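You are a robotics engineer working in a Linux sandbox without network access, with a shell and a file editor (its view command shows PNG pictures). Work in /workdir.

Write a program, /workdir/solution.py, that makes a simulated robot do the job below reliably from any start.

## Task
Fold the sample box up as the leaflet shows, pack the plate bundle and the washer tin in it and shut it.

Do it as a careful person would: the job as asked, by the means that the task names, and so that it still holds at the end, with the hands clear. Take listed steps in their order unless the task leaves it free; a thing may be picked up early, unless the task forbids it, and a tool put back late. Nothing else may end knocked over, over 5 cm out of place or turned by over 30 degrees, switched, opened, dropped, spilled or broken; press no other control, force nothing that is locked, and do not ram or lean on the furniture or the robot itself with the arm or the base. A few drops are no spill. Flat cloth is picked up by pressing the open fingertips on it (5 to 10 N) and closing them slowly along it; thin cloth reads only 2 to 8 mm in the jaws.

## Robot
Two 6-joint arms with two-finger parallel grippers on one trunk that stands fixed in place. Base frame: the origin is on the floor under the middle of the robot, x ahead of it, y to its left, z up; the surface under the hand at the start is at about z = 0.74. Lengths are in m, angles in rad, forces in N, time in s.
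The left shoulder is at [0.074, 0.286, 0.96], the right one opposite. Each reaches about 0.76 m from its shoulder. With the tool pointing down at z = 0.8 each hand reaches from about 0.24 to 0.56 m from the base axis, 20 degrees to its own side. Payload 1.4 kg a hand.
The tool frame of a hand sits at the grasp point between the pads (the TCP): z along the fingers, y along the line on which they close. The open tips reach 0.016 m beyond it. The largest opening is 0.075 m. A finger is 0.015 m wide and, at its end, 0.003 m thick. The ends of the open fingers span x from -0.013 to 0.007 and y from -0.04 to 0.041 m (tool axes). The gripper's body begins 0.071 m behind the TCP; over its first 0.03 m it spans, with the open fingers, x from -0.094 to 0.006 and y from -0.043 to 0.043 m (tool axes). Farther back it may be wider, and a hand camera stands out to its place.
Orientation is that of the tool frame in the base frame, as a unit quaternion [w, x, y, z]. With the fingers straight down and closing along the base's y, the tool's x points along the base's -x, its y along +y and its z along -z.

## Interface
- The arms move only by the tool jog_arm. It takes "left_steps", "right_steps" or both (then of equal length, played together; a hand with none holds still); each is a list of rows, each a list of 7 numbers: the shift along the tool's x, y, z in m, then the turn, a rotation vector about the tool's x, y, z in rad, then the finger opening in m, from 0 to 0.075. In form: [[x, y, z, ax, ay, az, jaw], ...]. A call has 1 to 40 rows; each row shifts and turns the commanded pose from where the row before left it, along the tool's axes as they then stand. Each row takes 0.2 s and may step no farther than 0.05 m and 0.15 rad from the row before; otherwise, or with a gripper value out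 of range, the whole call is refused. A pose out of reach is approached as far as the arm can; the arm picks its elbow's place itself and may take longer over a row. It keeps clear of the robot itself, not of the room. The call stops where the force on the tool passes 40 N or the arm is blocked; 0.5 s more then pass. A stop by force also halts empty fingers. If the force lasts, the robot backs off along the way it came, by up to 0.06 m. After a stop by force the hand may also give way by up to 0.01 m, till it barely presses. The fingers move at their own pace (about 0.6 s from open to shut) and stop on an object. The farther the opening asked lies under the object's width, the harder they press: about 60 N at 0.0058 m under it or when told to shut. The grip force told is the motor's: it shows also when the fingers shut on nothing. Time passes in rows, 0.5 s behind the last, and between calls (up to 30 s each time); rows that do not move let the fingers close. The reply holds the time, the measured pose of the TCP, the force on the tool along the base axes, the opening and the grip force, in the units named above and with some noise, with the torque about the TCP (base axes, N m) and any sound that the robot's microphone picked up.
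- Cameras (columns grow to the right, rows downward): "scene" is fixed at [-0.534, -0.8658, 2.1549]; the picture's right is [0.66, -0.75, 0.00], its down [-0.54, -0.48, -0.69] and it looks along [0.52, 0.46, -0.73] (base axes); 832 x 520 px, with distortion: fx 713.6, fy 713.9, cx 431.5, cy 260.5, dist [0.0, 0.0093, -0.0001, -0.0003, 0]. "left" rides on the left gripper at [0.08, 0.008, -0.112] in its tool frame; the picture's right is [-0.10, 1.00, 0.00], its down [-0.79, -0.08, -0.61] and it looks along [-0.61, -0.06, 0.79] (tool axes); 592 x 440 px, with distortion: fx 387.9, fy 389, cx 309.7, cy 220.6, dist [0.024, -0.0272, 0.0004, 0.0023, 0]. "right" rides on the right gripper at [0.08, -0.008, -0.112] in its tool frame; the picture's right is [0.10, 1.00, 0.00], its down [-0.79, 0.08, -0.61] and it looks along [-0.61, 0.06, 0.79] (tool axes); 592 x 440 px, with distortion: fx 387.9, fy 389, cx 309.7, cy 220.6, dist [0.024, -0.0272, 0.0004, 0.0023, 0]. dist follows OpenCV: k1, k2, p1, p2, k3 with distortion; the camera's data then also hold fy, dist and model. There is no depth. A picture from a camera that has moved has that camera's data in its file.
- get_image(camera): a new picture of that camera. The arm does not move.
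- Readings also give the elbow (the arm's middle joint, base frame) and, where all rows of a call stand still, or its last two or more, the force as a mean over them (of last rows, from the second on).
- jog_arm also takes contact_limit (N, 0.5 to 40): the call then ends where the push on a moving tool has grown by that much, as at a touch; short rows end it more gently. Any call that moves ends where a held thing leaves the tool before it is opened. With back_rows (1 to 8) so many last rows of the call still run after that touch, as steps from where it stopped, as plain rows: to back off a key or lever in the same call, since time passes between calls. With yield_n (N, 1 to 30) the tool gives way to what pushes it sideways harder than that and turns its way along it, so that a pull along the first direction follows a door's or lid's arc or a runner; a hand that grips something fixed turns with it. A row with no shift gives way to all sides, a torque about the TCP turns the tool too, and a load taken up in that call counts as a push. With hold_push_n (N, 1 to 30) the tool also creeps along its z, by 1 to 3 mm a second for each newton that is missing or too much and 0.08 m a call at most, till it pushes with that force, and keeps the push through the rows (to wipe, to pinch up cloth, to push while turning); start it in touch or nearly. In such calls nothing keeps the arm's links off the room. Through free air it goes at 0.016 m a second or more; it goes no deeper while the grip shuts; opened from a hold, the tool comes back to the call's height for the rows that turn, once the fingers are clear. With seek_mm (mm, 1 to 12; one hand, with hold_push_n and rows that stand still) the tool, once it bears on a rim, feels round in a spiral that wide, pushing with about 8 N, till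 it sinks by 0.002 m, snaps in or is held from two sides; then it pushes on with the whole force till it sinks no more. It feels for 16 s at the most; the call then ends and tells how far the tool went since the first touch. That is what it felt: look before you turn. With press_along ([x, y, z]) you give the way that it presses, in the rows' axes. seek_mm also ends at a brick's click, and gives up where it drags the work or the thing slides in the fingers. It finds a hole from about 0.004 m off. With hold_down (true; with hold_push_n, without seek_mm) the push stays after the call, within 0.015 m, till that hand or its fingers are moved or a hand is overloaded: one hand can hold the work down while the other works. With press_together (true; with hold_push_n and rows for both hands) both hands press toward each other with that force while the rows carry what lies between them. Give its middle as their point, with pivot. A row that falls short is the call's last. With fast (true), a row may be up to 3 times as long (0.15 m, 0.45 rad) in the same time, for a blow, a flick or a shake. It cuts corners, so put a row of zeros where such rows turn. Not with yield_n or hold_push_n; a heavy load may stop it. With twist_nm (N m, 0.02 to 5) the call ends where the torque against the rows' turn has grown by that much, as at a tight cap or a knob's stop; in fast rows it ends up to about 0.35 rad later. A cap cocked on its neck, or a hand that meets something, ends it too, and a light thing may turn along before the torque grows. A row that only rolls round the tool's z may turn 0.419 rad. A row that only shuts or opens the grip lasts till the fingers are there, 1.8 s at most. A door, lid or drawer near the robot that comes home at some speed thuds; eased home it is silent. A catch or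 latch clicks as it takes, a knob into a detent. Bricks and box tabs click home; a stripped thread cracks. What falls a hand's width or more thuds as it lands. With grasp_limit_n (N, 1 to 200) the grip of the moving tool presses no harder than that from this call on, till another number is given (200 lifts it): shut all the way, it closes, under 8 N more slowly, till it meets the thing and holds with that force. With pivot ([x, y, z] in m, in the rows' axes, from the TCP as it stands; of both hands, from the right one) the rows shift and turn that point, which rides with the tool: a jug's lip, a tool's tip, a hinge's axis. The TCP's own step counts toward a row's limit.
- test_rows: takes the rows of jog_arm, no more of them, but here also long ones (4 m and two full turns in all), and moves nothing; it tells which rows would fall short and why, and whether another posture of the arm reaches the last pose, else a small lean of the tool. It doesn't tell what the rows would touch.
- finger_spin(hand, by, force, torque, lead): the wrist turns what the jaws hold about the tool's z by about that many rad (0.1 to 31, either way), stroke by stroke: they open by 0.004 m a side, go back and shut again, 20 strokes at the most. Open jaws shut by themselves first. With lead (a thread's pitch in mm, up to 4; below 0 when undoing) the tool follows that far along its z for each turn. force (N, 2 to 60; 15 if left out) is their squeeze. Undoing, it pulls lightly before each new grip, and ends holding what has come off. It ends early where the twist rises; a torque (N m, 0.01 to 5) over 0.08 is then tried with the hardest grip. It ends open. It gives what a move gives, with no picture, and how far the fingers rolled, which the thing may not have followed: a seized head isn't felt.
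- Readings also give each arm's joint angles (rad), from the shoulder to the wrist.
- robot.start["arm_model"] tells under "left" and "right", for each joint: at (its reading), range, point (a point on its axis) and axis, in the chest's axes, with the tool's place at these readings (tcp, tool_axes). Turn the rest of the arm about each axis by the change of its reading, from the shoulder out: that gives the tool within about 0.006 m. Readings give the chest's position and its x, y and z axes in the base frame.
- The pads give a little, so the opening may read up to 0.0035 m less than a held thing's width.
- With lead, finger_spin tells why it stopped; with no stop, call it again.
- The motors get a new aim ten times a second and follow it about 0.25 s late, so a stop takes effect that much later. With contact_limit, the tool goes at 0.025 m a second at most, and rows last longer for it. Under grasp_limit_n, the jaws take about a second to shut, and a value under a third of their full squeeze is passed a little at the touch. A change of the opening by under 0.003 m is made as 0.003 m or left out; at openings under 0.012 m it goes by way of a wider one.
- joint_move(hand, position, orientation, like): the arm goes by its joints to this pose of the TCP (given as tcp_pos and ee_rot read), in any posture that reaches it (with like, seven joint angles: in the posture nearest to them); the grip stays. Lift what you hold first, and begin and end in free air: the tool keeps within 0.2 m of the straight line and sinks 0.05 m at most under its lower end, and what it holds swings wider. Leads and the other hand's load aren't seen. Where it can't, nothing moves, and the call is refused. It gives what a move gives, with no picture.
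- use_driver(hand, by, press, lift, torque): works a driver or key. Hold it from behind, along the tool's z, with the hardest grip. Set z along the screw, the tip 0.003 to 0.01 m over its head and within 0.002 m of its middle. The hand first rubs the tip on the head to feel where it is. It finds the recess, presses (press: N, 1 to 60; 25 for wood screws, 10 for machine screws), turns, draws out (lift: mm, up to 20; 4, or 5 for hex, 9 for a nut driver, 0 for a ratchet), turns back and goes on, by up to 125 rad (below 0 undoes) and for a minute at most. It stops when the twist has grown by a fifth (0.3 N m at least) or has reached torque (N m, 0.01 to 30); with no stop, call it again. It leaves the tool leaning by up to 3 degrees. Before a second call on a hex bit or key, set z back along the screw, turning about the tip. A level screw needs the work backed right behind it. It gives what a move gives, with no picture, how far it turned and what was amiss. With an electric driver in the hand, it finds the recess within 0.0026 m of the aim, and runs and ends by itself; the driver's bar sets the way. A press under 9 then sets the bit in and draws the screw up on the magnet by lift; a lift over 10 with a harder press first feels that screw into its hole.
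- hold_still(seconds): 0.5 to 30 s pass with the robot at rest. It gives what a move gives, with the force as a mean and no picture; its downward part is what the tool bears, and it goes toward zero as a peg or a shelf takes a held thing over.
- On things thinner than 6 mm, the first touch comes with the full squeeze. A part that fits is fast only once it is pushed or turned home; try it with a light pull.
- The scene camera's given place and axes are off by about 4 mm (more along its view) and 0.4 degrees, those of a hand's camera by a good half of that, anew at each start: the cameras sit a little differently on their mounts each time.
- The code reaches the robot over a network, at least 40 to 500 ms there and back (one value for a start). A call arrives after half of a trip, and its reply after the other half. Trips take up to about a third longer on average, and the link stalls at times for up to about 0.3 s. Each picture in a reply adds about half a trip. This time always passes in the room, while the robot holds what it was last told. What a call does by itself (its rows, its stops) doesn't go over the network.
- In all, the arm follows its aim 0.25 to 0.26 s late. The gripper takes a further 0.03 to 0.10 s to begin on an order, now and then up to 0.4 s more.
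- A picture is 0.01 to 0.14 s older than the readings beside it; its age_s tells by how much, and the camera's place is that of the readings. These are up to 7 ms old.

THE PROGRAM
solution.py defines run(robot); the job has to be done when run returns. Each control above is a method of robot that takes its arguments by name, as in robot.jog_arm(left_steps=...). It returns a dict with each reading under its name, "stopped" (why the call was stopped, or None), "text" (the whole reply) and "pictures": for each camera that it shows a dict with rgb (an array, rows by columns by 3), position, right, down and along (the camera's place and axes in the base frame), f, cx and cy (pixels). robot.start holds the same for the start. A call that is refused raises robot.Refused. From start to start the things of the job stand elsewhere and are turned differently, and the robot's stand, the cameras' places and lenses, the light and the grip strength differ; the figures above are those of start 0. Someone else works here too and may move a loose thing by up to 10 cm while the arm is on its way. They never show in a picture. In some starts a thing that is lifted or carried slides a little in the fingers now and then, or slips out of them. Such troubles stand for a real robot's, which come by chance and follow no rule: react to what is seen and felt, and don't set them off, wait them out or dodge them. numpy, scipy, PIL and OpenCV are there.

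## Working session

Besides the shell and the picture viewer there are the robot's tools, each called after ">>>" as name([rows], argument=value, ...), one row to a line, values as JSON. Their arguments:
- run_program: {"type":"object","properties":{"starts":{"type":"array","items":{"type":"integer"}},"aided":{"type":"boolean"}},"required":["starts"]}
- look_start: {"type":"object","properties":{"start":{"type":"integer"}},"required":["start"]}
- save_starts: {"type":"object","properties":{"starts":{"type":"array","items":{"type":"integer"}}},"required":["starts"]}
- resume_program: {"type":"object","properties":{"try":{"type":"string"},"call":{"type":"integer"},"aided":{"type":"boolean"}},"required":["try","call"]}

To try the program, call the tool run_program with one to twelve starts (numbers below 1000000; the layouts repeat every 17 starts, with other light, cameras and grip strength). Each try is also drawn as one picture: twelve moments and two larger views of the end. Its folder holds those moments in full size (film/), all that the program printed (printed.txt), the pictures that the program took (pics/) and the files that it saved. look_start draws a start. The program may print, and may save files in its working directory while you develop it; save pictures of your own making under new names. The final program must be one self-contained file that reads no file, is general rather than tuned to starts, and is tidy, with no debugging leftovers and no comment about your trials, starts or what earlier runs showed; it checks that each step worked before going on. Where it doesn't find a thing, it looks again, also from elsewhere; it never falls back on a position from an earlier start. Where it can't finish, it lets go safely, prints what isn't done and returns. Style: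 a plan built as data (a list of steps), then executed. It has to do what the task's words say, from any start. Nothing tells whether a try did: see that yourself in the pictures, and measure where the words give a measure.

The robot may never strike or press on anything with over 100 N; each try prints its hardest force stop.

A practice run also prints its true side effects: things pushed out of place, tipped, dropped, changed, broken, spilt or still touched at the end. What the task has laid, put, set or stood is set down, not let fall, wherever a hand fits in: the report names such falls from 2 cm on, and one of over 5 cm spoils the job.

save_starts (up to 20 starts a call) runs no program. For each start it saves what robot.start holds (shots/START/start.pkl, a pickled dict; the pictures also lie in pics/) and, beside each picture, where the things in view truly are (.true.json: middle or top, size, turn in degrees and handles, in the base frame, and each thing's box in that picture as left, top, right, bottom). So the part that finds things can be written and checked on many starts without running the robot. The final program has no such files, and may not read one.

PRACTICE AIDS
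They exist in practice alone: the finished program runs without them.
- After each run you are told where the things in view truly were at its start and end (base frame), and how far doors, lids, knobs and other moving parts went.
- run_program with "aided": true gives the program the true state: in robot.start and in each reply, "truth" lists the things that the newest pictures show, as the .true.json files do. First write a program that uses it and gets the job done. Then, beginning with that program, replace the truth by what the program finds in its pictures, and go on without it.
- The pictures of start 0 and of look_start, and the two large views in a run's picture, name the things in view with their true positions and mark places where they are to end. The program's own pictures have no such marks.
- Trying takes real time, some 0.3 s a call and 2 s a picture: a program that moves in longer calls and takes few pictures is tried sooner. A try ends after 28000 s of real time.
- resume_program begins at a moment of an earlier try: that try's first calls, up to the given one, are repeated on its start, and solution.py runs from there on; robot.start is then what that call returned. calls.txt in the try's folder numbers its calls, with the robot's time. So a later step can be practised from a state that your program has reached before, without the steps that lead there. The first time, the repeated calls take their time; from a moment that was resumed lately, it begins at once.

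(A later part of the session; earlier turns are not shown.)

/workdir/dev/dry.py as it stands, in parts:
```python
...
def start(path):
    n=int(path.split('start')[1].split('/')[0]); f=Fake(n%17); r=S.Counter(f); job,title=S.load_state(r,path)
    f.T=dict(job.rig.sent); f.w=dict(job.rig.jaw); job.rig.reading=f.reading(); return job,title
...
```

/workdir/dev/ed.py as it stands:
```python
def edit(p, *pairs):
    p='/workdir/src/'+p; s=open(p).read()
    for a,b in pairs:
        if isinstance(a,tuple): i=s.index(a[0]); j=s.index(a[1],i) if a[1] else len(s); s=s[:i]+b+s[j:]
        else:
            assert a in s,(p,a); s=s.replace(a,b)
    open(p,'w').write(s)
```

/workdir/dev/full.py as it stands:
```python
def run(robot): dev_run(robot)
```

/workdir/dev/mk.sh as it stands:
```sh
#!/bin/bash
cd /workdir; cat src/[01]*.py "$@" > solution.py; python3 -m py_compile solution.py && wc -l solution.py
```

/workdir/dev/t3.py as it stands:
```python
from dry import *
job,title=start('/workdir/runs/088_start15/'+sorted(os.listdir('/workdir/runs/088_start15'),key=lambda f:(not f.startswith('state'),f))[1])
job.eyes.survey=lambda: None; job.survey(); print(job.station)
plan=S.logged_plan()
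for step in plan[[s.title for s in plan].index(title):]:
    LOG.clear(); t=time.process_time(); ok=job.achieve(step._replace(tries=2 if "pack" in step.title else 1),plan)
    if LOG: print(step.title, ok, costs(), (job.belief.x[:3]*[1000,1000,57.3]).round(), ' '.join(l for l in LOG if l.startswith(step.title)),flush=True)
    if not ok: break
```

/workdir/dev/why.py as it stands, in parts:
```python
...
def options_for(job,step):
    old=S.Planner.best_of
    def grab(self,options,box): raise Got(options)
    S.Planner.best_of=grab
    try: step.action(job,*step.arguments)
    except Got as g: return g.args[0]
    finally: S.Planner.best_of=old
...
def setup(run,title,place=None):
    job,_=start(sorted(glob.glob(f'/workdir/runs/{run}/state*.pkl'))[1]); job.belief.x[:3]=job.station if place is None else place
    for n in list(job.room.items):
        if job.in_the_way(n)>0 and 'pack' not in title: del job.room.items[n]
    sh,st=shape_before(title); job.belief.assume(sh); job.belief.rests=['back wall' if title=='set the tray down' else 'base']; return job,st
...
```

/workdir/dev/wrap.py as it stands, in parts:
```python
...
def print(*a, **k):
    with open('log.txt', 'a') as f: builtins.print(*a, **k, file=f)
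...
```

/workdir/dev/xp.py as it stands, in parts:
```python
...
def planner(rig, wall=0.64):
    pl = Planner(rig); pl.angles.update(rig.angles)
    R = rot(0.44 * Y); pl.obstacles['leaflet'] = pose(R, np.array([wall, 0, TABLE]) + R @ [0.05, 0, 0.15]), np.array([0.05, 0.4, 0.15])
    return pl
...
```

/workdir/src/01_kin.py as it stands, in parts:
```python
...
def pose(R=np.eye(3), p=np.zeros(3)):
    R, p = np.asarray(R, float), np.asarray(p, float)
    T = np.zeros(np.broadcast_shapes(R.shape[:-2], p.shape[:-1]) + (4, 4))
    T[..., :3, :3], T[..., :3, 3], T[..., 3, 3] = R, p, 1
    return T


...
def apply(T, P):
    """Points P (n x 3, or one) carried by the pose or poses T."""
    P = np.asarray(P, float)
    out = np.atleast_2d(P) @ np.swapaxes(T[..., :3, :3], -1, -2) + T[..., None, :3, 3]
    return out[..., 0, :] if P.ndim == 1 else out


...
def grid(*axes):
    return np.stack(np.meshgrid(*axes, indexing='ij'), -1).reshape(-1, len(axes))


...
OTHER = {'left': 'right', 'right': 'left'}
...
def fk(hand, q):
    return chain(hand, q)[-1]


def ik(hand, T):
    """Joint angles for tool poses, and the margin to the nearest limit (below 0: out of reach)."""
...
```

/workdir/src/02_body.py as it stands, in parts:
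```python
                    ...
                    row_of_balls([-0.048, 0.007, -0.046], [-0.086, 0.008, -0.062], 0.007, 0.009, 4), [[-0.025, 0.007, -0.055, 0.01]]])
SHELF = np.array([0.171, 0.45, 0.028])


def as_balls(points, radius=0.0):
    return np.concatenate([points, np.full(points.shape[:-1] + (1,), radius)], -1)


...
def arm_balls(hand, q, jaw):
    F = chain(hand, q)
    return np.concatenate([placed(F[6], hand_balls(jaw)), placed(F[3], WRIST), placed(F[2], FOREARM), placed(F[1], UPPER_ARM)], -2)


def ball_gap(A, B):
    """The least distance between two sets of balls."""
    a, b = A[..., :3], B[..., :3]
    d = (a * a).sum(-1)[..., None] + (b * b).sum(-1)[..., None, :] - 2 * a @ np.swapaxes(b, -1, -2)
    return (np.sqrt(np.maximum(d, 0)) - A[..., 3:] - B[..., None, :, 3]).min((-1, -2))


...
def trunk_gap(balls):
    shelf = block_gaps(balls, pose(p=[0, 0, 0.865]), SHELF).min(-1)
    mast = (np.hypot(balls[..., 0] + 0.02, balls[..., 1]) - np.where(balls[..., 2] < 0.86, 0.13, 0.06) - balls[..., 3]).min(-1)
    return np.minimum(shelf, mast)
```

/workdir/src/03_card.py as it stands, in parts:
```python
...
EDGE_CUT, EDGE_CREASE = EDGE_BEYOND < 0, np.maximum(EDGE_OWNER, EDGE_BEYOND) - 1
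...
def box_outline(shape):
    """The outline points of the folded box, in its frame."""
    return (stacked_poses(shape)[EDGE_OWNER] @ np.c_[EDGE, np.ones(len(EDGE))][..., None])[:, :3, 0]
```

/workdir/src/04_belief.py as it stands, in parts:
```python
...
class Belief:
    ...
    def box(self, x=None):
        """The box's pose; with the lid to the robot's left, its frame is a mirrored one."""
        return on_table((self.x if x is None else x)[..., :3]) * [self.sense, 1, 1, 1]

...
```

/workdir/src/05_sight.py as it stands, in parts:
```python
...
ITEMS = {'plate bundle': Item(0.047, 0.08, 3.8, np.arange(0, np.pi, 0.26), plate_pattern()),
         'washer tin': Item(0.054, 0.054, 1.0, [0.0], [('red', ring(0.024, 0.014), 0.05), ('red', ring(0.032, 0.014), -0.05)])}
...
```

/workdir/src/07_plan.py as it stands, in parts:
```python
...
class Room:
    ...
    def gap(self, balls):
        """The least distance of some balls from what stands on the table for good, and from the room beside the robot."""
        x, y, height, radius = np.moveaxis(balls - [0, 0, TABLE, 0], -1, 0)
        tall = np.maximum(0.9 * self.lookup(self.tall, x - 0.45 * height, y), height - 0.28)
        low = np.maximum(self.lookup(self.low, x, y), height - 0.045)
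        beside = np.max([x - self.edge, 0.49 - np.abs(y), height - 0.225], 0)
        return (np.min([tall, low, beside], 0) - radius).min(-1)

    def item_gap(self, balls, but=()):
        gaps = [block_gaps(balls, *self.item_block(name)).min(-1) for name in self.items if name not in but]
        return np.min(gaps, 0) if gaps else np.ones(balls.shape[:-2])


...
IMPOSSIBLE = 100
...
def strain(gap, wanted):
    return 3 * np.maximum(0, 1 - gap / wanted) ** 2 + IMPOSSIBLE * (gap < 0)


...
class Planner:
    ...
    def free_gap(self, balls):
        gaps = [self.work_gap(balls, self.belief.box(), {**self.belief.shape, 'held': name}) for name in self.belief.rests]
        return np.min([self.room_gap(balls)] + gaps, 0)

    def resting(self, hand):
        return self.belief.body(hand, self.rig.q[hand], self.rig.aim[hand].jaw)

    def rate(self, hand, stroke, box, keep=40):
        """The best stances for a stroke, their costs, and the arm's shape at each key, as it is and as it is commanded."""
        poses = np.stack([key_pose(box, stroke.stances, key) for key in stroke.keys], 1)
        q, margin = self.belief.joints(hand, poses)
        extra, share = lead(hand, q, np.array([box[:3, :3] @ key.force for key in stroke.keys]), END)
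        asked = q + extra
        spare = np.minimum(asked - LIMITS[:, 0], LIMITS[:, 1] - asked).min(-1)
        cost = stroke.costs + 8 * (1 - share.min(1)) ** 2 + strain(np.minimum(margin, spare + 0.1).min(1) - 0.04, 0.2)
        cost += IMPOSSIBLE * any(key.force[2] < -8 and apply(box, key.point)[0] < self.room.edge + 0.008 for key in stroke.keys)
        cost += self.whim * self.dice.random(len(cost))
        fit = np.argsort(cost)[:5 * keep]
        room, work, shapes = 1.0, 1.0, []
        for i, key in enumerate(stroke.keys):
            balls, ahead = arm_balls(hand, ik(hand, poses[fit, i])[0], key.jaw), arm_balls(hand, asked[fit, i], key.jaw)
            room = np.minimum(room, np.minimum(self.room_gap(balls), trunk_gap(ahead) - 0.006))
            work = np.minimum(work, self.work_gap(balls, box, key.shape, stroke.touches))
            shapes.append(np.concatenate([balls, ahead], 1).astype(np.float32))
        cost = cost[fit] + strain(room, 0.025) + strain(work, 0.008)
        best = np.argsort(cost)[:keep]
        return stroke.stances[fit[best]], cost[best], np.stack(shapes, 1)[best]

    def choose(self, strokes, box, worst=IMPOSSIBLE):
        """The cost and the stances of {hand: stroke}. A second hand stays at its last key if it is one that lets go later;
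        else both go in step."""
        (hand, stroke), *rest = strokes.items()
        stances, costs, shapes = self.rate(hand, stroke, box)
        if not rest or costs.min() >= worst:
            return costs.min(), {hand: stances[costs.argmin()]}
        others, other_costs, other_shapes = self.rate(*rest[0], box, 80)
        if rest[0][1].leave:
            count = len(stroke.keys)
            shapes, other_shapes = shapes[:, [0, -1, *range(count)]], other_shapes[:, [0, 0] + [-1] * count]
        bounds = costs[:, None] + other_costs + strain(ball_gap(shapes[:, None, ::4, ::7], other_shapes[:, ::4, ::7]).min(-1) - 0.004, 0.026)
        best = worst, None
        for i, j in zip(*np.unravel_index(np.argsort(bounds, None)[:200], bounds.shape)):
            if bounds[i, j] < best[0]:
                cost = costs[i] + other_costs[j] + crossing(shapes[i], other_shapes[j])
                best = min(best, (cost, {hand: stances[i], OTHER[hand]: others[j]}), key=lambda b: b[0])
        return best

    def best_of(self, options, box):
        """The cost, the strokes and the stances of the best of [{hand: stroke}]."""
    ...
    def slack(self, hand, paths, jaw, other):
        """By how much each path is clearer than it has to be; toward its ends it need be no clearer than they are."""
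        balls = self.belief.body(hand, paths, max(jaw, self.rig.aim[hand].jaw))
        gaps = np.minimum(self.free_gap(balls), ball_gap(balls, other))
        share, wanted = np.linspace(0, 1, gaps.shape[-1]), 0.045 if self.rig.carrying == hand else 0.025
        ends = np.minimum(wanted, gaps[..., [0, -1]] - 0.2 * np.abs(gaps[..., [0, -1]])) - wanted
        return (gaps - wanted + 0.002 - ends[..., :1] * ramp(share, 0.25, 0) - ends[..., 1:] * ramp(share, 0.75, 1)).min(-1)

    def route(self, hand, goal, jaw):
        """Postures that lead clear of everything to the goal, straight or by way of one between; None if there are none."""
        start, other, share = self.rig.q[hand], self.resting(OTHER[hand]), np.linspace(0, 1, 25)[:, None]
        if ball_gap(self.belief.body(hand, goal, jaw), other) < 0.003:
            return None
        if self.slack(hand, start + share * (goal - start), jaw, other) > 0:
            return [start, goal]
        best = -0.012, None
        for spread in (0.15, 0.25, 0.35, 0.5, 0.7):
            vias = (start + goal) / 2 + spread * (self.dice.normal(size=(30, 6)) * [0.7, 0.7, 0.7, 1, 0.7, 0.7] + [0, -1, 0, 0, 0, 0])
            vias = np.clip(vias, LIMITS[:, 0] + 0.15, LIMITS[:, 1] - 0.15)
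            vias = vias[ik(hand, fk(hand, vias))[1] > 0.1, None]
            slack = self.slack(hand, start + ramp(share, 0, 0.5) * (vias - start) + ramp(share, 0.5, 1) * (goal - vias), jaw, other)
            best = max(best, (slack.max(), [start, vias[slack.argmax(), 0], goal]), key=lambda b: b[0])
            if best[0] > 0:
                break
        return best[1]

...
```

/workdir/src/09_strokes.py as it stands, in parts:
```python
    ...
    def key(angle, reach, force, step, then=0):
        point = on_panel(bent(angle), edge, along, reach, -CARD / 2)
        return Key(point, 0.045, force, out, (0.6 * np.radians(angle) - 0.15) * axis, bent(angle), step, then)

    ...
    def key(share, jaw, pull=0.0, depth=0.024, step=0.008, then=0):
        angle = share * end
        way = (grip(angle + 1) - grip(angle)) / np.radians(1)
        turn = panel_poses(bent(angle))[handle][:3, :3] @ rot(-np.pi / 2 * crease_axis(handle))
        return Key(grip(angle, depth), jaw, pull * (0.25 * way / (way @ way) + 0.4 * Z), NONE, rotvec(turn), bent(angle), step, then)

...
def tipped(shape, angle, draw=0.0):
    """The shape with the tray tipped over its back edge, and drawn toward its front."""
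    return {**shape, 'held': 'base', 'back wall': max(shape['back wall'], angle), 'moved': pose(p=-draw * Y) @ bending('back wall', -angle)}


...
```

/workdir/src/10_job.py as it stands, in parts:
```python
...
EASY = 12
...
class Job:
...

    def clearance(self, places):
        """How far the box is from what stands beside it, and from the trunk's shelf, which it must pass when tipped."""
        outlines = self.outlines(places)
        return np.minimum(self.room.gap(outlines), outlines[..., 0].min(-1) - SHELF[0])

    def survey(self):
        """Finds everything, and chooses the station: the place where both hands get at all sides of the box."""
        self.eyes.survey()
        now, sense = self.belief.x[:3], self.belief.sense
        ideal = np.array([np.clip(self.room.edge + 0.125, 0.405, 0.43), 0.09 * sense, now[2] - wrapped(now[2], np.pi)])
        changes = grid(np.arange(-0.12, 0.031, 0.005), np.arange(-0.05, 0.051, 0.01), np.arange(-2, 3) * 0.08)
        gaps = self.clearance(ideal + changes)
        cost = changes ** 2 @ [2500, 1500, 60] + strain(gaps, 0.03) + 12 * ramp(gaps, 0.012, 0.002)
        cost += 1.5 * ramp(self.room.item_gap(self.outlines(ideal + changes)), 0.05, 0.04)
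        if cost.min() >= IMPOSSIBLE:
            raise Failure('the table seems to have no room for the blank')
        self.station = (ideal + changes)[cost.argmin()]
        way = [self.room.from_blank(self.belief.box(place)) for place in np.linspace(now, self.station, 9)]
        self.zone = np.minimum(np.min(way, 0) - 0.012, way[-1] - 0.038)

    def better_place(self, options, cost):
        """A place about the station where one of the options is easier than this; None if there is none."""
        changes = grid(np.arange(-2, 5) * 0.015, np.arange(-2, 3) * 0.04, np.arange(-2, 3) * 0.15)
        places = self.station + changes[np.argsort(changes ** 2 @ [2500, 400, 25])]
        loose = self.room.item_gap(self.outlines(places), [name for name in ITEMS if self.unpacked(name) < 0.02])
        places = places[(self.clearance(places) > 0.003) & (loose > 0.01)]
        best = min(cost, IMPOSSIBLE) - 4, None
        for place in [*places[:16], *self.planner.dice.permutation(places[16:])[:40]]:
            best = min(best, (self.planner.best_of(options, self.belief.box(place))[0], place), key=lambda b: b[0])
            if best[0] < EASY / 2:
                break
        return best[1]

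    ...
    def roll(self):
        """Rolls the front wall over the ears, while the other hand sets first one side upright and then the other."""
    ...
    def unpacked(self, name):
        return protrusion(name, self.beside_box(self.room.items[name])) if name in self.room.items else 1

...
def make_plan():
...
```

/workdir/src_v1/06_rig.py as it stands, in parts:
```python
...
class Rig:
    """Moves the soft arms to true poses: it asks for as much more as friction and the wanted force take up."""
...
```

```bash
cd /workdir/dev && python3 - <<'E'
from ed import edit
edit('07_plan.py',
("""    def rate(self, hand, stroke, box, keep=40):""","""    def swing_gap(self, stroke, box):
        \"\"\"How near the parts of the box that rise in a stroke come to the trunk and the room.\"\"\"
        outlines = np.array([box_outline(key.shape or self.belief.shape)[EDGE_CUT][::2] for key in stroke.keys])
        points = np.linspace(outlines[:-1], outlines[1:], 4).reshape(-1, 3)
        balls = as_balls(apply(box, np.vstack([Z, points[points[:, 2] > 0.05]])), 0.004)
        return min(trunk_gap(balls), self.room.gap(balls))

    def rate(self, hand, stroke, box, keep=40):"""),
("""        stances, costs, shapes = self.rate(hand, stroke, box)
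        if not rest""","""        stances, costs, shapes = self.rate(hand, stroke, box)
        costs += strain(self.swing_gap(stroke, box), 0.01)
        if not rest"""))
edit('10_job.py',
("""        \"\"\"How far the box is from what stands beside it, and from the trunk's shelf, which it must pass when tipped.\"\"\"
        outlines = self.outlines(places)
        return np.minimum(self.room.gap(outlines), outlines[..., 0].min(-1) - SHELF[0])
""","""        return self.room.gap(self.outlines(places))
"""))
edit('02_body.py',
("pose(p=[0, 0, 0.865]), SHELF)","pose(p=[0, 0, 0.865]), [0.171, 0.45, 0.028])"),
("""SHELF = np.array([0.171, 0.45, 0.028])
""",""))
E
cd ..; dev/mk.sh dev/wrap.py dev/full.py; cd dev; cat > t4.py <<'E'
from why import *
run='088_start15'
titles=[s.title for s in S.make_plan() if s.title.split()[0] in ('crack','stand','turn','roll','fold','shut')]
print(' '*22,' '.join('%5s'%''.join(w[0] for w in t.split() if w!='the') for t in titles))
jobs={t:setup(run,t,np.array([0.33,-0.1,0])) for t in titles}; opts={t:options_for(*jobs[t]) for t in titles}
for y in eval(sys.argv[1]):
  for yaw in (-0.1,0,0.1,0.2,0.3):
    job=jobs[titles[0]][0]; xs=np.arange(0.29,0.42,0.0025); ok=job.clearance(np.c_[xs,xs*0+y,xs*0+yaw])>0.006
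    if not ok.any(): continue
    place=np.array([xs[ok].max(),y,yaw])
    print('%22s'%(place*[1000,1000,57.3]).round(),' '.join('%5.0f'%jobs[t][0].planner.best_of(opts[t],jobs[t][0].belief.box(place))[0] for t in titles),flush=True)
E
(timeout 570 python3 t4.py "[-0.04,-0.08,-0.12]" > /tmp/a.txt 2>&1 &  timeout 570 python3 t4.py "[-0.16,-0.2,-0.24]" > /tmp/b.txt 2>&1; wait); cat /tmp/a.txt; tail -n +2 /tmp/b.txt
```

```text
2373 solution.py
                         cfs  sfsu   cns  snsu tfbei tnbei tffei tnfei   cfw  rfwo   cfw   cnw    cf  fbwu  ffwi  fnwi   ffi    sl
      [320. -40.  -6.]   100     1   100   100     3     3     1     7     2     1     2     0     4     9   100   100     0     0
      [330. -40.   0.]   100     1     6   100     3     4     1     3     3     1     0     1     2     4    10   100     0     0
      [328. -40.   6.]   100     3     4   100     2     7     0     2   100     0     1   100     2     4     2   100     0     0
      [325. -40.  11.]   100   100     1   100     1   100     1     2   100     0   100   100     2   100     1   100     0     0
      [322. -40.  17.]   100   100     0   100     1   100     1     1   100     1   100   100     3   100     2   100     3     3
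      [320. -80.  -6.]   100     0   100   100     2     4     1     7     3     1     2     0     2     7   100   100     0     2
      [330. -80.   0.]   100     1     5   100     2     4     0     3     3     0     0     1     1     2   100   100     0     2
      [332. -80.   6.]   100     1     2   100     1     6     0     2     6     0     1   100     1     2     2   100     0     1
      [335. -80.  11.]   100     1     0   100     1     7     1     2   100     0     4   100     1     4     1   100     0     1
      [335. -80.  17.]   100     2     0   100     1   100     1     1   100     1   100   100     1   100     1   100     1     2
   [ 330. -120.    0.]   100     1     5   100     2     4     0     4   100     0     1     2     1     1   100   100     0   100
   [ 338. -120.    6.]   100     1     1   100     2     5     1     2   100     0     2   100     1     1     1   100     0   100
   [ 342. -120.   11.]   100     1     0   100     1     5     1     2   100     1     4   100     1     2     1   100     0   100
   [ 348. -120.   17.]   100     1     0     8     1     7     1     1   100     3   100   100     1     6     1   100     1   100
   [ 332. -160.    0.]   100     2     5   100     2     4     0     5   100     0     1     3     1     1   100   100     0   100
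   [ 342. -160.    6.]   100     0     2   100     2     5     1     2     9     1     3   100     1     0     2   100     0   100
   [ 353. -160.   11.]     7     0     0   100     2     5     1     1   100     2     5   100     1     1     1   100     0   100
   [ 365. -160.   17.]     3     3     0     1     2     5     1     1   100   100   100   100     1     3     0   100     0   100
   [ 360. -200.    6.]   100     0     2   100     2     4     1     1   100     2     5     2     1     0   100   100     0   100
   [ 360. -200.   11.]     8     1     0   100     2     4     0     1   100   100   100   100     1     1     1   100     0   100
   [ 375. -200.   17.]     4   100     0     1     2     4     1     0   100   100   100   100     1     4     0   100     0   100
   [ 363. -240.    6.]   100     1     3   100     1     4     0     2   100   100     6     2     1     0   100   100     0   100
   [ 385. -240.   11.]   100    12     3     2     2     3     1     1   100   100   100     1     1     0   100   100     0   100
   [ 403. -240.   17.]   100   100     6     0     2     3     3     0   100   100   100     1     1     1   100   100     0   100
```

```bash
cd /workdir/dev && python3 - <<'E'
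from ed import edit
edit('10_job.py',
("""    def clearance(self, places):
        return self.room.gap(self.outlines(places))

""",""),
("""        \"\"\"Finds everything, and chooses the station: the place where both hands get at all sides of the box.\"\"\"""",
"""        \"\"\"Finds everything, and chooses the station, the place where both hands get at all sides of the box, and the zone
        to be kept free. The more cramped the station is, the wider that is, as the box will have to be shifted about.\"\"\""""),
("""        gaps = self.clearance(ideal + changes)
""","""        outlines = self.outlines(ideal + changes)
        gaps = self.room.gap(outlines)
"""),
("self.room.item_gap(self.outlines(ideal + changes)), 0.05","self.room.item_gap(outlines), 0.05"),
("way[-1] - 0.038)","way[-1] - max(0.038, 0.03 + ideal[0] - self.station[0]))"),
("""        changes = grid(np.arange(-2, 5) * 0.015, np.arange(-2, 3) * 0.04, np.arange(-2, 3) * 0.15)
        places = self.station + changes[np.argsort(changes ** 2 @ [2500, 400, 25])]
        loose = self.room.item_gap(self.outlines(places), [name for name in ITEMS if self.unpacked(name) < 0.02])
        places = places[(self.clearance(places) > 0.003) & (loose > 0.01)]
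        best = min(cost, IMPOSSIBLE) - 4, None
        for place in [*places[:16], *self.planner.dice.permutation(places[16:])[:40]]:
            best = min(best, (self.planner.best_of(options, self.belief.box(place))[0], place), key=lambda b: b[0])
            if best[0] < EASY / 2:
                break
""","""        changes = grid(np.arange(-2, 6) * 0.0125, np.arange(-2, 3) * 0.04, np.arange(-3, 4) * 0.1)
        places = self.station + changes[np.argsort(changes ** 2 @ [2500, 400, 40])]
        outlines, packed = self.outlines(places), [name for name in ITEMS if self.unpacked(name) < 0.02]
        places = places[(self.room.gap(outlines) > 0.003) & (self.room.item_gap(outlines, packed) > 0.01)]
        best = min(cost, IMPOSSIBLE) - 4, None
        for count, place in enumerate([*places[:16], *self.planner.dice.permutation(places[16:])[:90]]):
            best = min(best, (self.planner.best_of(options, self.belief.box(place))[0], place), key=lambda b: b[0])
            if best[0] < EASY * (0.5 + count / 100) or (count > 50 and cost < IMPOSSIBLE):
                break
"""),
)
E
cd ..; dev/mk.sh dev/wrap.py dev/full.py; cd dev; sed -i 's/print(job.station)/print(job.station*1000)/' t3.py; timeout 560 python3 t3.py
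```

```text
2372 solution.py
[ 330. -110.   80.]
move the plate bundle aside True 0.0/48 [328.  76.  -3.] 
move the washer tin aside True 0.0/120 [328.  76.  -3.] 
slide the blank into reach True 0.0/0 0.0/0 0.0/0 [ 330. -110.    5.] 
crack the far side True 100.0/None 100.0/None ..25.. 0.0/0 3.4/0 [ 380. -190.   22.] 
stand the far side up True 100.0/None 0.8/2 ..5.. 0.0/0 0.8/2 [ 330. -110.    5.] 
crack the near side True 2.6/17 [ 330. -110.    5.] 
stand the near side up True 100.0/None 100.0/None ..25.. 0.0/0 4.2/2 [ 355. -190.   16.] 
turn the far back ear in True 1.3/0 [ 355. -190.   16.] 
turn the near back ear in True 5.3/10 [ 355. -190.   16.] 
turn the far front ear in True 0.4/0 [ 355. -190.   16.] 
turn the near front ear in True 0.7/3 [ 355. -190.   16.] 
crack the front wall True 100.0/None 100.0/None ..27.. 0.0/0 4.3/3 [330. -30.  -7.] 
roll the front wall over True 3.6/0 2.0/1 [330. -30.  -7.] 
crack the far wing True 0.7/2 [330. -30.  -7.] 
crack the near wing True 0.0/0 [330. -30.  -7.] 
crack the flap True 4.1/2 [330. -30.  -7.] 
fold the back wall up True 4.6/25 [330. -30.  -7.] 
fold the far wing in True 100.0/None 1.6/2 ..5.. 0.1/0 1.6/2 [ 330. -110.    5.] 
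fold the near wing in True 100.0/None 100.0/None ..24.. 0.2/0 4.6/0 [330. -30. -13.] 
fold the flap in True 0.4/1 [330. -30. -13.] 
pack the plate bundle True 0.0/8 0.0/8 [330. -30. -13.] 
pack the washer tin True 0.0/15 0.0/15 [330. -30. -13.] 
shut the lid True 0.1/0 [330. -30. -13.] 
```

```bash
cd /workdir && grep -h "would meet" runs/08*/log.txt | cut -c1-330; cat dev/wrap.py | head -120
```

```text
  ** #98 right hand out of reach, approached as far as the arm can: row 2 (row 2: the arm would meet the robot's body; short by 0
  ** #115 right hand out of reach, approached as far as the arm can: row 2 (row 2: the arm would meet the robot's body; short by 0
  ** #132 right hand out of reach, approached as far as the arm can: row 2 (row 2: the arm would meet the robot's body; short by 0
  ** #149 right hand out of reach, approached as far as the arm can: row 2 (row 2: the arm would meet the robot's body; short by 0
  ** #166 right hand out of reach, approached as far as the arm can: row 2 (row 2: the arm would meet the robot's body; short by 0
right hand would fall short: row 25, 26, 27, 28, 29, 30, 31, 32, 33, 34, 35, 36, 37, 38 (row 25: the arm would meet the robot's body; short by 0.007 m and 0.0 rad; no clear posture reaches the last pose from here)
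  ** #269 right hand out of reach, approached as far as the arm can: row 8 (row 8: the arm would meet the other arm; short by 0.01
  ** #298 right hand out of reach, approached as far as the arm can: row 20 (row 20: the arm would meet the other arm; short by 0.
right hand would fall short: row 19, 20, 21, 22, 23, 24, 25, 26, 27, 28, 29, 30, 31, 32, 33, 34, 35, 36, 37, 38, 39 (row 19: the arm would meet the other arm; short by 0.005 m and 0.0 rad; another posture of the arm reaches the last pose)
  ** #319 right hand out of reach, approached as far as the arm can: row 15 (row 15: the arm would meet the other arm; short by 0.
  ** #205 right hand out of reach, approached as far as the arm can: row 2 (row 2: the arm would meet the other arm; short by 0.00


# ================================================================ development wrapper
import pickle, time, os, traceback
np.set_printoptions(precision=1, suppress=True, linewidth=220)
import builtins
def print(*a, **k):
    with open('log.txt', 'a') as f: builtins.print(*a, **k, file=f)
if os.environ.get('OFFLINE'): print = builtins.print
class Counter:
    def __init__(s, r, n=0): s.r, s.n, s.start, s.Refused, s.truth, s.t, s.fresh, s.when = r, n, r.start, r.Refused, {}, 0, {}, {}
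    def __getattr__(s, k):
        f = getattr(s.r, k)
        def g(**kw):
            s.n += 1
            try: r = f(**kw)
            except s.Refused as e: print('  !! #%d refused' % s.n, k, str(e)[:150]); raise
            s.t = r.get('time', s.t)
            if r.get('stopped'): print('  !! #%d' % s.n, r['stopped'][:100])
            for l in r['text'].split('\n'):
                if any(w in l.lower() for w in ('sound', 'click', 'thud', 'hear', 'crack', 'out of reach')): print('  ** #%d' % s.n, l[:120])
            if k == 'get_image': s.fresh = things(r); s.truth.update(s.fresh); s.when.update({n: s.n for n in s.fresh})
            return r
        return g
def things(r):
    t = r.get('truth') or []
    return {x['name']: x for x in (t['things'] if isinstance(t, dict) else t)}
def tname(n, sense):
    if n == 'base': return 'sample box'
    a, b = ('right', 'left') if sense > 0 else ('left', 'right')
    return 'sample box ' + n.replace('wing', 'lid wing').replace('flap', 'lid flap').replace('near', a).replace('far', b)
def ab(n): return ''.join(w[0] for w in n.split()) if ' ' in n else n
def truth_angles(t, sense): return {n: t[tname(n, sense)]['now'] for n in CREASES if tname(n, sense) in t}
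def truth_place(belief, t, angles):
    P = panel_poses({**belief.shape, **angles}); A = []; W = []
    for n, p in PANELS.items():
        if tname(n, belief.sense) in t:
            x = t[tname(n, belief.sense)]
            A.append((apply(P[p.parent], p.hinge)[:2] if p.parent else np.zeros(2)) * [belief.sense, 1]); W.append(x.get('pivot', x['centre'])[:2])
    if len(A) < 3: return None
    A = np.array(A) @ [1, 1j]; W = np.array(W) @ [1, 1j]
    r = ((W - W.mean()) * (A - A.mean()).conj()).sum(); r /= abs(r); c = W.mean() - r * A.mean()
    return np.array([c.real, c.imag, belief.x[2] + (np.angle(r) - belief.x[2] + np.pi) % (2 * np.pi) - np.pi])
SIGHTS = []
_sight = Eyes.sight
def sight_logged(self, hand):
    before = pickle.dumps(self.belief.__dict__); s = _sight(self, hand); s.n = self.rig.robot.n; s.truth = dict(self.rig.robot.fresh)
    pickle.dump(dict(belief=before, hand=hand, n=s.n, white=self.white[hand], jaw=self.rig.opening(hand), other=self.planner.resting(OTHER[hand]), truth=s.truth,
                     items=dict(self.room.items), picture={k: v for k, v in s.picture.items() if k != 'rgb'}), open('sight%04d.pkl' % s.n, 'wb'))
    return s
Eyes.sight = sight_logged
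_register = Eyes.register
def register_logged(self, sight, *a, **k):
    b = self.belief; tip = apply(inv(b.lens(sight.hand)), END); V = sight.view(); t0 = time.process_time()
    fit = _register(self, sight, *a, **k)
    d = (apply(inv(sight.view()), tip) - apply(inv(V), tip)) * 1000
    print('    fit #%d %s' % (sight.n, sight.hand[0]), '%d/%d' % (fit.found.sum(), fit.shown.sum()) if fit else 'NONE', d, '%.1fs' % (time.process_time() - t0))
    return fit
Eyes.register = register_logged
_best = Planner.best_of
def best_logged(self, options, box):
    t0 = time.process_time(); r = _best(self, options, box)
    print('    plan cost %.1f' % r[0], 'option', [o is r[1] for o in options].index(True) if r[1] else None, 'of', len(options), {h[0]: (R[:, 2].round(2).tolist(), R[:, 0].round(2).tolist()) for h, R in (r[2] or {}).items()} if r[1] else '', 'at', box[:2, 3] * 1000, '%.1fs' % (time.process_time() - t0))
    return r
Planner.best_of = best_logged
_move = Rig.move
def move_logged(self, ways, **k):
    _move(self, ways, **k); B = inv(self.belief.box())
    for h in ways:
        a = self.aim[h]
        print('      #%d %s' % (self.robot.n, h[0]), 'aim', apply(B @ a.pose, a.at) * 1000, 'miss', B[:3, :3] @ self.miss(h) * 1000, 'F', B[:3, :3] @ self.reading[h + '_contact_force'], 'w%.1f' % (self.opening(h) * 1000))
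Rig.move = move_logged
_grip = Rig.grip
def grip_logged(self, hand, jaw, *a, **k):
    w = _grip(self, hand, jaw, *a, **k); print('      #%d %s grip %.0f -> %.1f' % (self.robot.n, hand[0], jaw * 1000, w * 1000)); return w
Rig.grip = grip_logged
_stock = Job.take_stock
def stock_logged(self):
    d = self.doubts is not None and self.station is not None
    try: _stock(self)
    finally:
        if d: report(self.rig, self.room)
Job.take_stock = stock_logged
_spot = Eyes.spot
def spot_logged(self, name, sights, near=None):
    r = _spot(self, name, sights, near); t = self.rig.robot.truth.get(name)
    print('    spot #%d' % self.rig.robot.n, name, self.room.items[name] * [1000, 1000, 57.3] if r else None, t and (t['centre'], t['yaw'], t.get('tilt'))); return r
Eyes.spot = spot_logged
RIG = ('jaw', 'sent', 'q', 'lag', 'aim', 'carrying', 'clicks')
def save_state(job, title):
    rig = job.rig
    d = dict(title=title, n=rig.robot.n, belief=vars(job.belief), room=vars(job.room), white=job.eyes.white, truth=rig.robot.truth,
             rig={k: getattr(rig, k) for k in RIG if k != 'aim'}, aim={h: tuple(a) for h, a in rig.aim.items()},
             job={k: v for k, v in vars(job).items() if k not in ('belief', 'room', 'rig', 'planner', 'eyes', 'way_back')})
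    if not os.environ.get('OFFLINE'): pickle.dump(d, open('state%04d.pkl' % rig.robot.n, 'wb'))
def START_PICTURES(path):
    import glob; out = {}
    for f in sorted(glob.glob('/workdir/runs/*_start%s/sight0*.pkl' % path.split('_start')[1].split('/')[0]))[-40:]:
        d = pickle.load(open(f, 'rb')); out[d['hand']] = dict(d['picture'], rgb=np.zeros((440, 592, 3), np.uint8))
    return out
def load_state(robot, path):
    d = pickle.load(open(path, 'rb')); robot.n = d['n']; robot.truth = d['truth']
    job = Job.__new__(Job); job.belief = Belief.__new__(Belief); job.belief.fixed = []; job.belief.rests = ['base']; vars(job.belief).update(d['belief']); vars(job.belief).pop('lies_on', 0);
    if not job.belief.fixed and d['rig'].get('clicks'): job.belief.fixed = list(TRAY)
    job.room = Room(); vars(job.room).update(d['room'])
    rig = job.rig = Rig.__new__(Rig); rig.robot, rig.belief, rig.reading = robot, job.belief, robot.start; rig.clicks = 0; vars(rig).update(d['rig']); rig.aim = {h: Aim(*a) for h, a in d['aim'].items()}
    job.planner = Planner(rig, job.room); robot.start.setdefault('pictures', {}); robot.start['pictures'] = {**START_PICTURES(path), **robot.start['pictures']}; job.eyes = Eyes(rig, job.planner); job.eyes.white = d['white']; job.way_back = None; vars(job).update(d['job'])
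    return job, d['title']
class Enough(Exception): pass
def logged_plan(stop=None):
    def wrap(step):
        def action(job, *a):
            save_state(job, step.title)
            if step.title == stop: raise Enough
            print('=== #%d %.0fs' % (job.rig.robot.n, job.rig.robot.t), step.title, 'attempt', job.attempt); step.action(job, *a)
            if step.action is Job.survey: report(job.rig, job.room); print('edge %.3f station' % job.room.edge, job.station * [1000, 1000, 57.3]); save_map(job.room)
        return step._replace(action=action)
    return [wrap(s) for s in make_plan()]
def dev_run(robot, stop=None, resume=None, tries=None):
    robot = Counter(robot); plan = logged_plan(stop); first = 0
```

```bash
cd /workdir/dev && python3 - <<'E'
from ed import edit
edit('07_plan.py',
("""        start, other, share = self.rig.q[hand], self.resting(OTHER[hand]), np.linspace(0, 1, 25)[:, None]
""","""        start, share = self.rig.q[hand], np.linspace(0, 1, 25)[:, None]
        other = np.vstack([self.resting(OTHER[hand]), self.commanded(OTHER[hand])])
"""),
("""    def swing_gap(self""","""    def commanded(self, hand):
        return arm_balls(hand, ik(hand, self.rig.sent[hand])[0], self.rig.jaw[hand])

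    def swing_gap(self"""))
E
cd ..; dev/mk.sh dev/wrap.py dev/full.py; cd dev; cat > t5.py <<'E'
from dry import *
np.set_printoptions(precision=3,suppress=True,linewidth=200)
job,title=start('/workdir/runs/088_start6/state0198.pkl'); print(title)
_sw=S.Rig.swing
def swing(self,paths,aims):
    for h,p in paths.items():
        if len(paths)==1:
            b=S.arm_balls(h,S.ik(h,S.fk(h,p))[0],self.jaw[h]); o=S.OTHER[h]
            print(h,'rest',(S.ball_gap(b,job.planner.resting(o))*1000).round()[:12],'cmd',(S.ball_gap(b,job.planner.commanded(o))*1000).round()[:12])
    _sw(self,paths,aims)
S.Rig.swing=swing
job.attempt=job.planner.whim=1; job.roll()
E
python3 t5.py
```

```text
2376 solution.py
roll the front wall over
right rest [11.  6. 12. 16. 18. 16. 18. 22. 21.] cmd [12.  8. 16. 14. 12. 10. 20. 29. 25.]
```

```bash
cd /workdir/dev && python3 - <<'E'
from ed import edit
edit('07_plan.py',
("""        gaps = np.minimum(self.free_gap(balls), ball_gap(balls, other))
""","""        apart = ball_gap(balls, other)
        gaps = np.min([self.free_gap(balls), apart, 3 * apart - 0.024], 0)
"""))
E
cd ..; dev/mk.sh dev/wrap.py dev/full.py; cd dev; python3 t5.py
```

```text
2377 solution.py
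roll the front wall over
right rest [11.  6. 12. 16. 18. 16. 18. 22. 21.] cmd [12.  8. 16. 14. 12. 10. 20. 29. 25.]
```

>>> run_program(starts=[15,0,2,16])

```text
start 15: the program ran to its end; ended at 444 s after 177 calls; force stops 0; side effects: none; picture: runs/089_start15/film.png
truly, at the start (base frame, m): sample box middle [0.326, 0.072, 0.741], turned -3.0 degrees; plate bundle middle [0.261, -0.228, 0.748], turned -57.0 degrees; sample box inside top [0.326, 0.074, 0.743], turned -3.0 degrees; washer tin middle [0.406, -0.211, 0.748], turned -77.0 degrees; sample box back wall middle [0.332, 0.181, 0.741], turned to -0.0 degrees (shut 90.0, open 0.0); sample box left side middle [0.212, 0.079, 0.741], turned to -0.0 degrees (shut 90.0, open 0.0); sample box right side middle [0.44, 0.065, 0.741], turned to -0.0 degrees (shut 90.0, open 0.0); sample box front wall middle [0.32, -0.037, 0.741], turned to -0.0 degrees (shut 90.0, open 0.0); sample box inner wall middle [0.316, -0.098, 0.741], turned to 0.0 degrees (shut 90.0, open 0.0); sample box left back ear middle [0.218, 0.186, 0.741], turned to 0.0 degrees (shut 90.0, open 0.0); sample box wall top middle [0.318, -0.068, 0.741], turned to -0.0 degrees (shut 90.0, open 0.0); sample box right back ear middle [0.446, 0.173, 0.741], turned to 0.0 degrees (shut 90.0, open 0.0); sample box left front ear middle [0.206, -0.029, 0.741], turned to -0.0 degrees (shut 90.0, open 0.0); sample box right front ear middle [0.433, -0.042, 0.741], turned to -0.0 degrees (shut 90.0, open 0.0); sample box lid middle [0.338, 0.285, 0.741], turned to 0.0 degrees (shut 90.0, open 0.0); folding leaflet middle [0.588, 0.147, 0.873], turned -96.0 degrees
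truly, at the end (base frame, m): sample box middle [0.367, -0.188, 0.751], turned 15.0 degrees; plate bundle middle [0.36, -0.474, 0.748], turned -57.0 degrees; sample box inside top [0.366, -0.186, 0.753], turned 15.0 degrees; washer tin middle [0.505, -0.433, 0.748], turned -77.0 degrees; folded work shirt middle [0.34, 0.646, 0.769], turned -89.0 degrees; sample box left front ear middle [0.286, -0.322, 0.764], turned to 0.2 degrees (shut 90.0, open 0.0); sample box inner wall middle [0.412, -0.353, 0.753], turned to 0.0 degrees (shut 90.0, open 0.0); sample box wall top middle [0.404, -0.323, 0.752], turned to 0.0 degrees (shut 90.0, open 0.0); sample box front wall middle [0.396, -0.294, 0.752], turned to 1.1 degrees (shut 90.0, open 0.0); sample box left side middle [0.257, -0.218, 0.764], turned to 1.3 degrees (shut 90.0, open 0.0); sample box right front ear middle [0.505, -0.262, 0.743], turned to 0.1 degrees (shut 90.0, open 0.0); sample box right side middle [0.476, -0.158, 0.743], turned to 9.1 degrees (shut 90.0, open 0.0)
truly, parts that move: sample box back wall turns from 90 (shut) to 0 (open) degrees: -0 at the start, -0 to 13.3 on the way, 1 at the end; sample box left side turns from 90 (shut) to 0 (open) degrees: -0 at the start, -0 to 8.7 on the way, 1.3 at the end; sample box right side turns from 90 (shut) to 0 (open) degrees: -0 at the start, -0 to 40.7 on the way, 9.1 at the end; sample box front wall turns from 90 (shut) to 0 (open) degrees: -0 at the start, -0 to 1.2 on the way, 1.1 at the end; sample box inner wall turns from 90 (shut) to 0 (open) degrees: 0 at the start, 0 to 0 on the way, 0 at the end; sample box left back ear turns from 90 (shut) to 0 (open) degrees: 0 at the start, 0 to 0.3 on the way, 0.2 at the end; sample box wall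 top turns from 90 (shut) to 0 (open) degrees: -0 at the start, -0 to -0 on the way, 0 at the end; sample box right back ear turns from 90 (shut) to 0 (open) degrees: 0 at the start, -0.1 to 0.4 on the way, -0.1 at the end
END crack the far side

start 0: the program ran to its end; ended at 940 s after 316 calls; force stops 0; side effects: none; picture: runs/089_start0/film.png
truly, at the start (base frame, m): sample box middle [0.324, 0.105, 0.741], turned -174.0 degrees; plate bundle middle [0.347, -0.306, 0.748], turned -33.0 degrees; sample box inside top [0.325, 0.103, 0.743], turned -174.0 degrees; washer tin middle [0.473, -0.294, 0.748], turned -116.0 degrees; sample box right side middle [0.211, 0.092, 0.741], turned to -0.0 degrees (shut 90.0, open 0.0); sample box right back ear middle [0.223, -0.015, 0.741], turned to 0.0 degrees (shut 90.0, open 0.0); sample box back wall middle [0.337, -0.003, 0.741], turned to -0.0 degrees (shut 90.0, open 0.0); sample box right lid wing middle [0.246, -0.122, 0.741], turned to 0.0 degrees (shut 90.0, open 0.0); sample box front wall middle [0.312, 0.214, 0.741], turned to -0.0 degrees (shut 90.0, open 0.0); sample box lid middle [0.348, -0.107, 0.741], turned to 0.0 degrees (shut 90.0, open 0.0); sample box left side middle [0.438, 0.118, 0.741], turned to -0.0 degrees (shut 90.0, open 0.0); sample box left back ear middle [0.45, 0.011, 0.741], turned to 0.0 degrees (shut 90.0, open 0.0); sample box wall top middle [0.309, 0.244, 0.741], turned to -0.0 degrees (shut 90.0, open 0.0); sample box inner wall middle [0.305, 0.275, 0.741], turned to 0.0 degrees (shut 90.0, open 0.0); sample box left lid wing middle [0.451, -0.099, 0.741], turned to 0.0 degrees (shut 90.0, open 0.0); sample box left front ear middle [0.426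, 0.225, 0.741], turned to -0.0 degrees (shut 90.0, open 0.0)
truly, at the end (base frame, m): sample box middle [0.397, 0.128, 0.741], turned 180.0 degrees; folded work shirt middle [0.39, 0.546, 0.769], turned -89.0 degrees; folded work shirt middle [0.407, 0.551, 0.749], turned -91.0 degrees; sample box wall top middle [0.397, 0.206, 0.797], turned to 84.5 degrees (shut 90.0, open 0.0); sample box right front ear middle [0.34, 0.207, 0.769], turned to 89.6 degrees (shut 90.0, open 0.0); sample box front wall middle [0.397, 0.21, 0.769], turned to 89.5 degrees (shut 90.0, open 0.0); sample box inner wall middle [0.397, 0.203, 0.77], turned to 94.7 degrees (shut 90.0, open 0.0); sample box lid flap middle [0.397, 0.198, 0.767], turned to 85.3 degrees (shut 90.0, open 0.0); sample box lid middle [0.397, 0.121, 0.793], turned to 94.5 degrees (shut 90.0, open 0.0); sample box right side middle [0.31, 0.129, 0.769], turned to 89.9 degrees (shut 90.0, open 0.0); sample box right lid wing middle [0.319, 0.124, 0.772], turned to 102.2 degrees (shut 90.0, open 0.0)
truly, parts that move: sample box right side turns from 90 (shut) to 0 (open) degrees: -0 at the start, -0 to 141.7 on the way, 89.9 at the end; sample box right back ear turns from 90 (shut) to 0 (open) degrees: 0 at the start, -11.6 to 156.8 on the way, 89.5 at the end; sample box back wall turns from 90 (shut) to 0 (open) degrees: -0 at the start, -1.9 to 90.4 on the way, 90.4 at the end; sample box right lid wing turns from 90 (shut) to 0 (open) degrees: 0 at the start, 0 to 172 on the way, 102.2 at the end; sample box front wall turns from 90 (shut) to 0 (open) degrees: -0 at the start, -0.1 to 90.5 on the way, 89.5 at the end; sample box lid turns from 90 (shut) to 0 (open) degrees: 0 at the start, -1.2 to 94.5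 on the way, 94.5 at the end; sample box left side turns from 90 (shut) to 0 (open) degrees: -0 at the start, -0.1 to 142.1 on the way, 89.7 at the end; sample box left back ear turns from 90 (shut) to 0 (open) degrees: 0 at the start, -12.4 to 150.8 on the way, 84 at the end
END None

start 2: the program ran to its end; ended at 1125 s after 352 calls; force stops 0; side effects: none; picture: runs/089_start2/film.png
truly, at the start (base frame, m): sample box middle [0.455, 0.213, 0.741], turned -158.0 degrees; plate bundle middle [0.398, -0.156, 0.748], turned -54.0 degrees; sample box inside top [0.456, 0.211, 0.743], turned -158.0 degrees; washer tin middle [0.525, -0.202, 0.748], turned -101.0 degrees; sample box right side middle [0.349, 0.171, 0.741], turned to -0.0 degrees (shut 90.0, open 0.0); sample box right front ear middle [0.31, 0.271, 0.741], turned to -0.0 degrees (shut 90.0, open 0.0); sample box front wall middle [0.415, 0.315, 0.741], turned to -0.0 degrees (shut 90.0, open 0.0); sample box wall top middle [0.404, 0.343, 0.741], turned to -0.0 degrees (shut 90.0, open 0.0); sample box right back ear middle [0.389, 0.071, 0.741], turned to 0.0 degrees (shut 90.0, open 0.0); sample box inner wall middle [0.392, 0.372, 0.741], turned to -0.0 degrees (shut 90.0, open 0.0); sample box back wall middle [0.495, 0.111, 0.741], turned to -0.0 degrees (shut 90.0, open 0.0); sample box left side middle [0.561, 0.255, 0.741], turned to -0.0 degrees (shut 90.0, open 0.0); sample box left front ear middle [0.522, 0.355, 0.741], turned to -0.0 degrees (shut 90.0, open 0.0); sample box right lid wing middle [0.439, -0.026, 0.741], turned to 0.0 degrees (shut 90.0, open 0.0); sample box left back ear middle [0.601, 0.155, 0.741], turned to 0.0 degrees (shut 90.0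, open 0.0); sample box lid middle [0.534, 0.015, 0.741], turned to 0.0 degrees (shut 90.0, open 0.0)
truly, at the end (base frame, m): sample box middle [0.415, 0.09, 0.785], turned -177.0 degrees; plate bundle middle [0.4, -0.348, 0.748], turned -54.0 degrees; sample box inside top [0.415, 0.088, 0.785], turned -177.0 degrees; washer tin middle [0.571, -0.26, 0.748], turned -101.0 degrees; folded work shirt middle [0.49, 0.646, 0.769], turned -89.0 degrees; folded work shirt middle [0.507, 0.651, 0.749], turned -91.0 degrees; sample box right front ear middle [0.355, 0.139, 0.85], turned to 89.6 degrees (shut 90.0, open 0.0); sample box front wall middle [0.412, 0.145, 0.852], turned to 89.5 degrees (shut 90.0, open 0.0); sample box inner wall middle [0.412, 0.138, 0.848], turned to 89.5 degrees (shut 90.0, open 0.0); sample box wall top middle [0.413, 0.127, 0.873], turned to 89.7 degrees (shut 90.0, open 0.0); sample box lid flap middle [0.431, -0.21, 0.745], turned to 8.2 degrees (shut 90.0, open 0.0); sample box left front ear middle [0.47, 0.145, 0.85], turned to 89.6 degrees (shut 90.0, open 0.0)
truly, parts that move: sample box right side turns from 90 (shut) to 0 (open) degrees: -0 at the start, -0 to 139.4 on the way, 89.5 at the end; sample box right front ear turns from 90 (shut) to 0 (open) degrees: -0 at the start, -9.6 to 152.7 on the way, 89.6 at the end; sample box front wall turns from 90 (shut) to 0 (open) degrees: -0 at the start, -0.1 to 90.5 on the way, 89.5 at the end; sample box wall top turns from 90 (shut) to 0 (open) degrees: -0 at the start, -0 to 96.8 on the way, 89.7 at the end; sample box right back ear turns from 90 (shut) to 0 (open) degrees: 0 at the start, -9.6 to 159.3 on the way, 88.5 at the end; sample box inner wall turns from 90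 (shut) to 0 (open) degrees: -0 at the start, -0 to 102 on the way, 89.5 at the end; sample box back wall turns from 90 (shut) to 0 (open) degrees: -0 at the start, -2.4 to 89.2 on the way, 32.2 at the end; sample box left side turns from 90 (shut) to 0 (open) degrees: -0 at the start, -0 to 141 on the way, 89.2 at the end
END fold the near wing in

start 16: the program ran to its end; ended at 1176 s after 413 calls; force stops 0; side effects: none; picture: runs/089_start16/film.png
truly, at the start (base frame, m): sample box middle [0.391, 0.214, 0.741], turned 158.0 degrees; plate bundle middle [0.325, -0.231, 0.748], turned 177.0 degrees; sample box inside top [0.391, 0.212, 0.743], turned 158.0 degrees; washer tin middle [0.478, -0.208, 0.748], turned -114.0 degrees; sample box right side middle [0.286, 0.257, 0.741], turned to -0.0 degrees (shut 90.0, open 0.0); sample box back wall middle [0.351, 0.113, 0.741], turned to -0.0 degrees (shut 90.0, open 0.0); sample box right back ear middle [0.246, 0.157, 0.741], turned to 0.0 degrees (shut 90.0, open 0.0); sample box front wall middle [0.432, 0.315, 0.741], turned to -0.0 degrees (shut 90.0, open 0.0); sample box lid flap middle [0.275, -0.076, 0.741], turned to 0.0 degrees (shut 90.0, open 0.0); sample box left side middle [0.497, 0.171, 0.741], turned to -0.0 degrees (shut 90.0, open 0.0); sample box right front ear middle [0.326, 0.356, 0.741], turned to -0.0 degrees (shut 90.0, open 0.0); sample box left back ear middle [0.457, 0.072, 0.741], turned to 0.0 degrees (shut 90.0, open 0.0); sample box wall top middle [0.444, 0.344, 0.741], turned to -0.0 degrees (shut 90.0, open 0.0); sample box lid middle [0.312, 0.016, 0.741], turned to -0.0 degrees (shut 90.0, open 0.0); sample box right lid wing middle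 [0.215, 0.052, 0.741], turned to 0.0 degrees (shut 90.0, open 0.0); sample box inner wall middle [0.455, 0.372, 0.741], turned to -0.0 degrees (shut 90.0, open 0.0)
truly, at the end (base frame, m): sample box middle [0.406, 0.096, 0.741], turned -178.0 degrees; folded work shirt middle [0.44, 0.596, 0.769], turned -89.0 degrees; folded work shirt middle [0.457, 0.601, 0.749], turned -91.0 degrees; sample box wall top middle [0.403, 0.175, 0.797], turned to 89.0 degrees (shut 90.0, open 0.0); sample box front wall middle [0.403, 0.178, 0.769], turned to 89.5 degrees (shut 90.0, open 0.0); sample box inner wall middle [0.403, 0.171, 0.769], turned to 90.3 degrees (shut 90.0, open 0.0)
truly, parts that move: sample box right side turns from 90 (shut) to 0 (open) degrees: -0 at the start, -0.1 to 139.7 on the way, 89.9 at the end; sample box back wall turns from 90 (shut) to 0 (open) degrees: -0 at the start, -2.8 to 90.4 on the way, 87.9 at the end; sample box right back ear turns from 90 (shut) to 0 (open) degrees: 0 at the start, -7.3 to 158.8 on the way, 89.5 at the end; sample box front wall turns from 90 (shut) to 0 (open) degrees: -0 at the start, -0.1 to 90.4 on the way, 89.5 at the end; sample box lid flap turns from 90 (shut) to 0 (open) degrees: 0 at the start, 0 to 117.5 on the way, 85.3 at the end; sample box left side turns from 90 (shut) to 0 (open) degrees: -0 at the start, -0 to 141.4 on the way, 89.7 at the end; sample box right front ear turns from 90 (shut) to 0 (open) degrees: -0 at the start, -7.1 to 156.5 on the way, 89.6 at the end; sample box left back ear turns from 90 (shut) to 0 (open) degrees: 0 at the start, -10.8 to 153.3 on the way, 89.5 at the end
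END None
```

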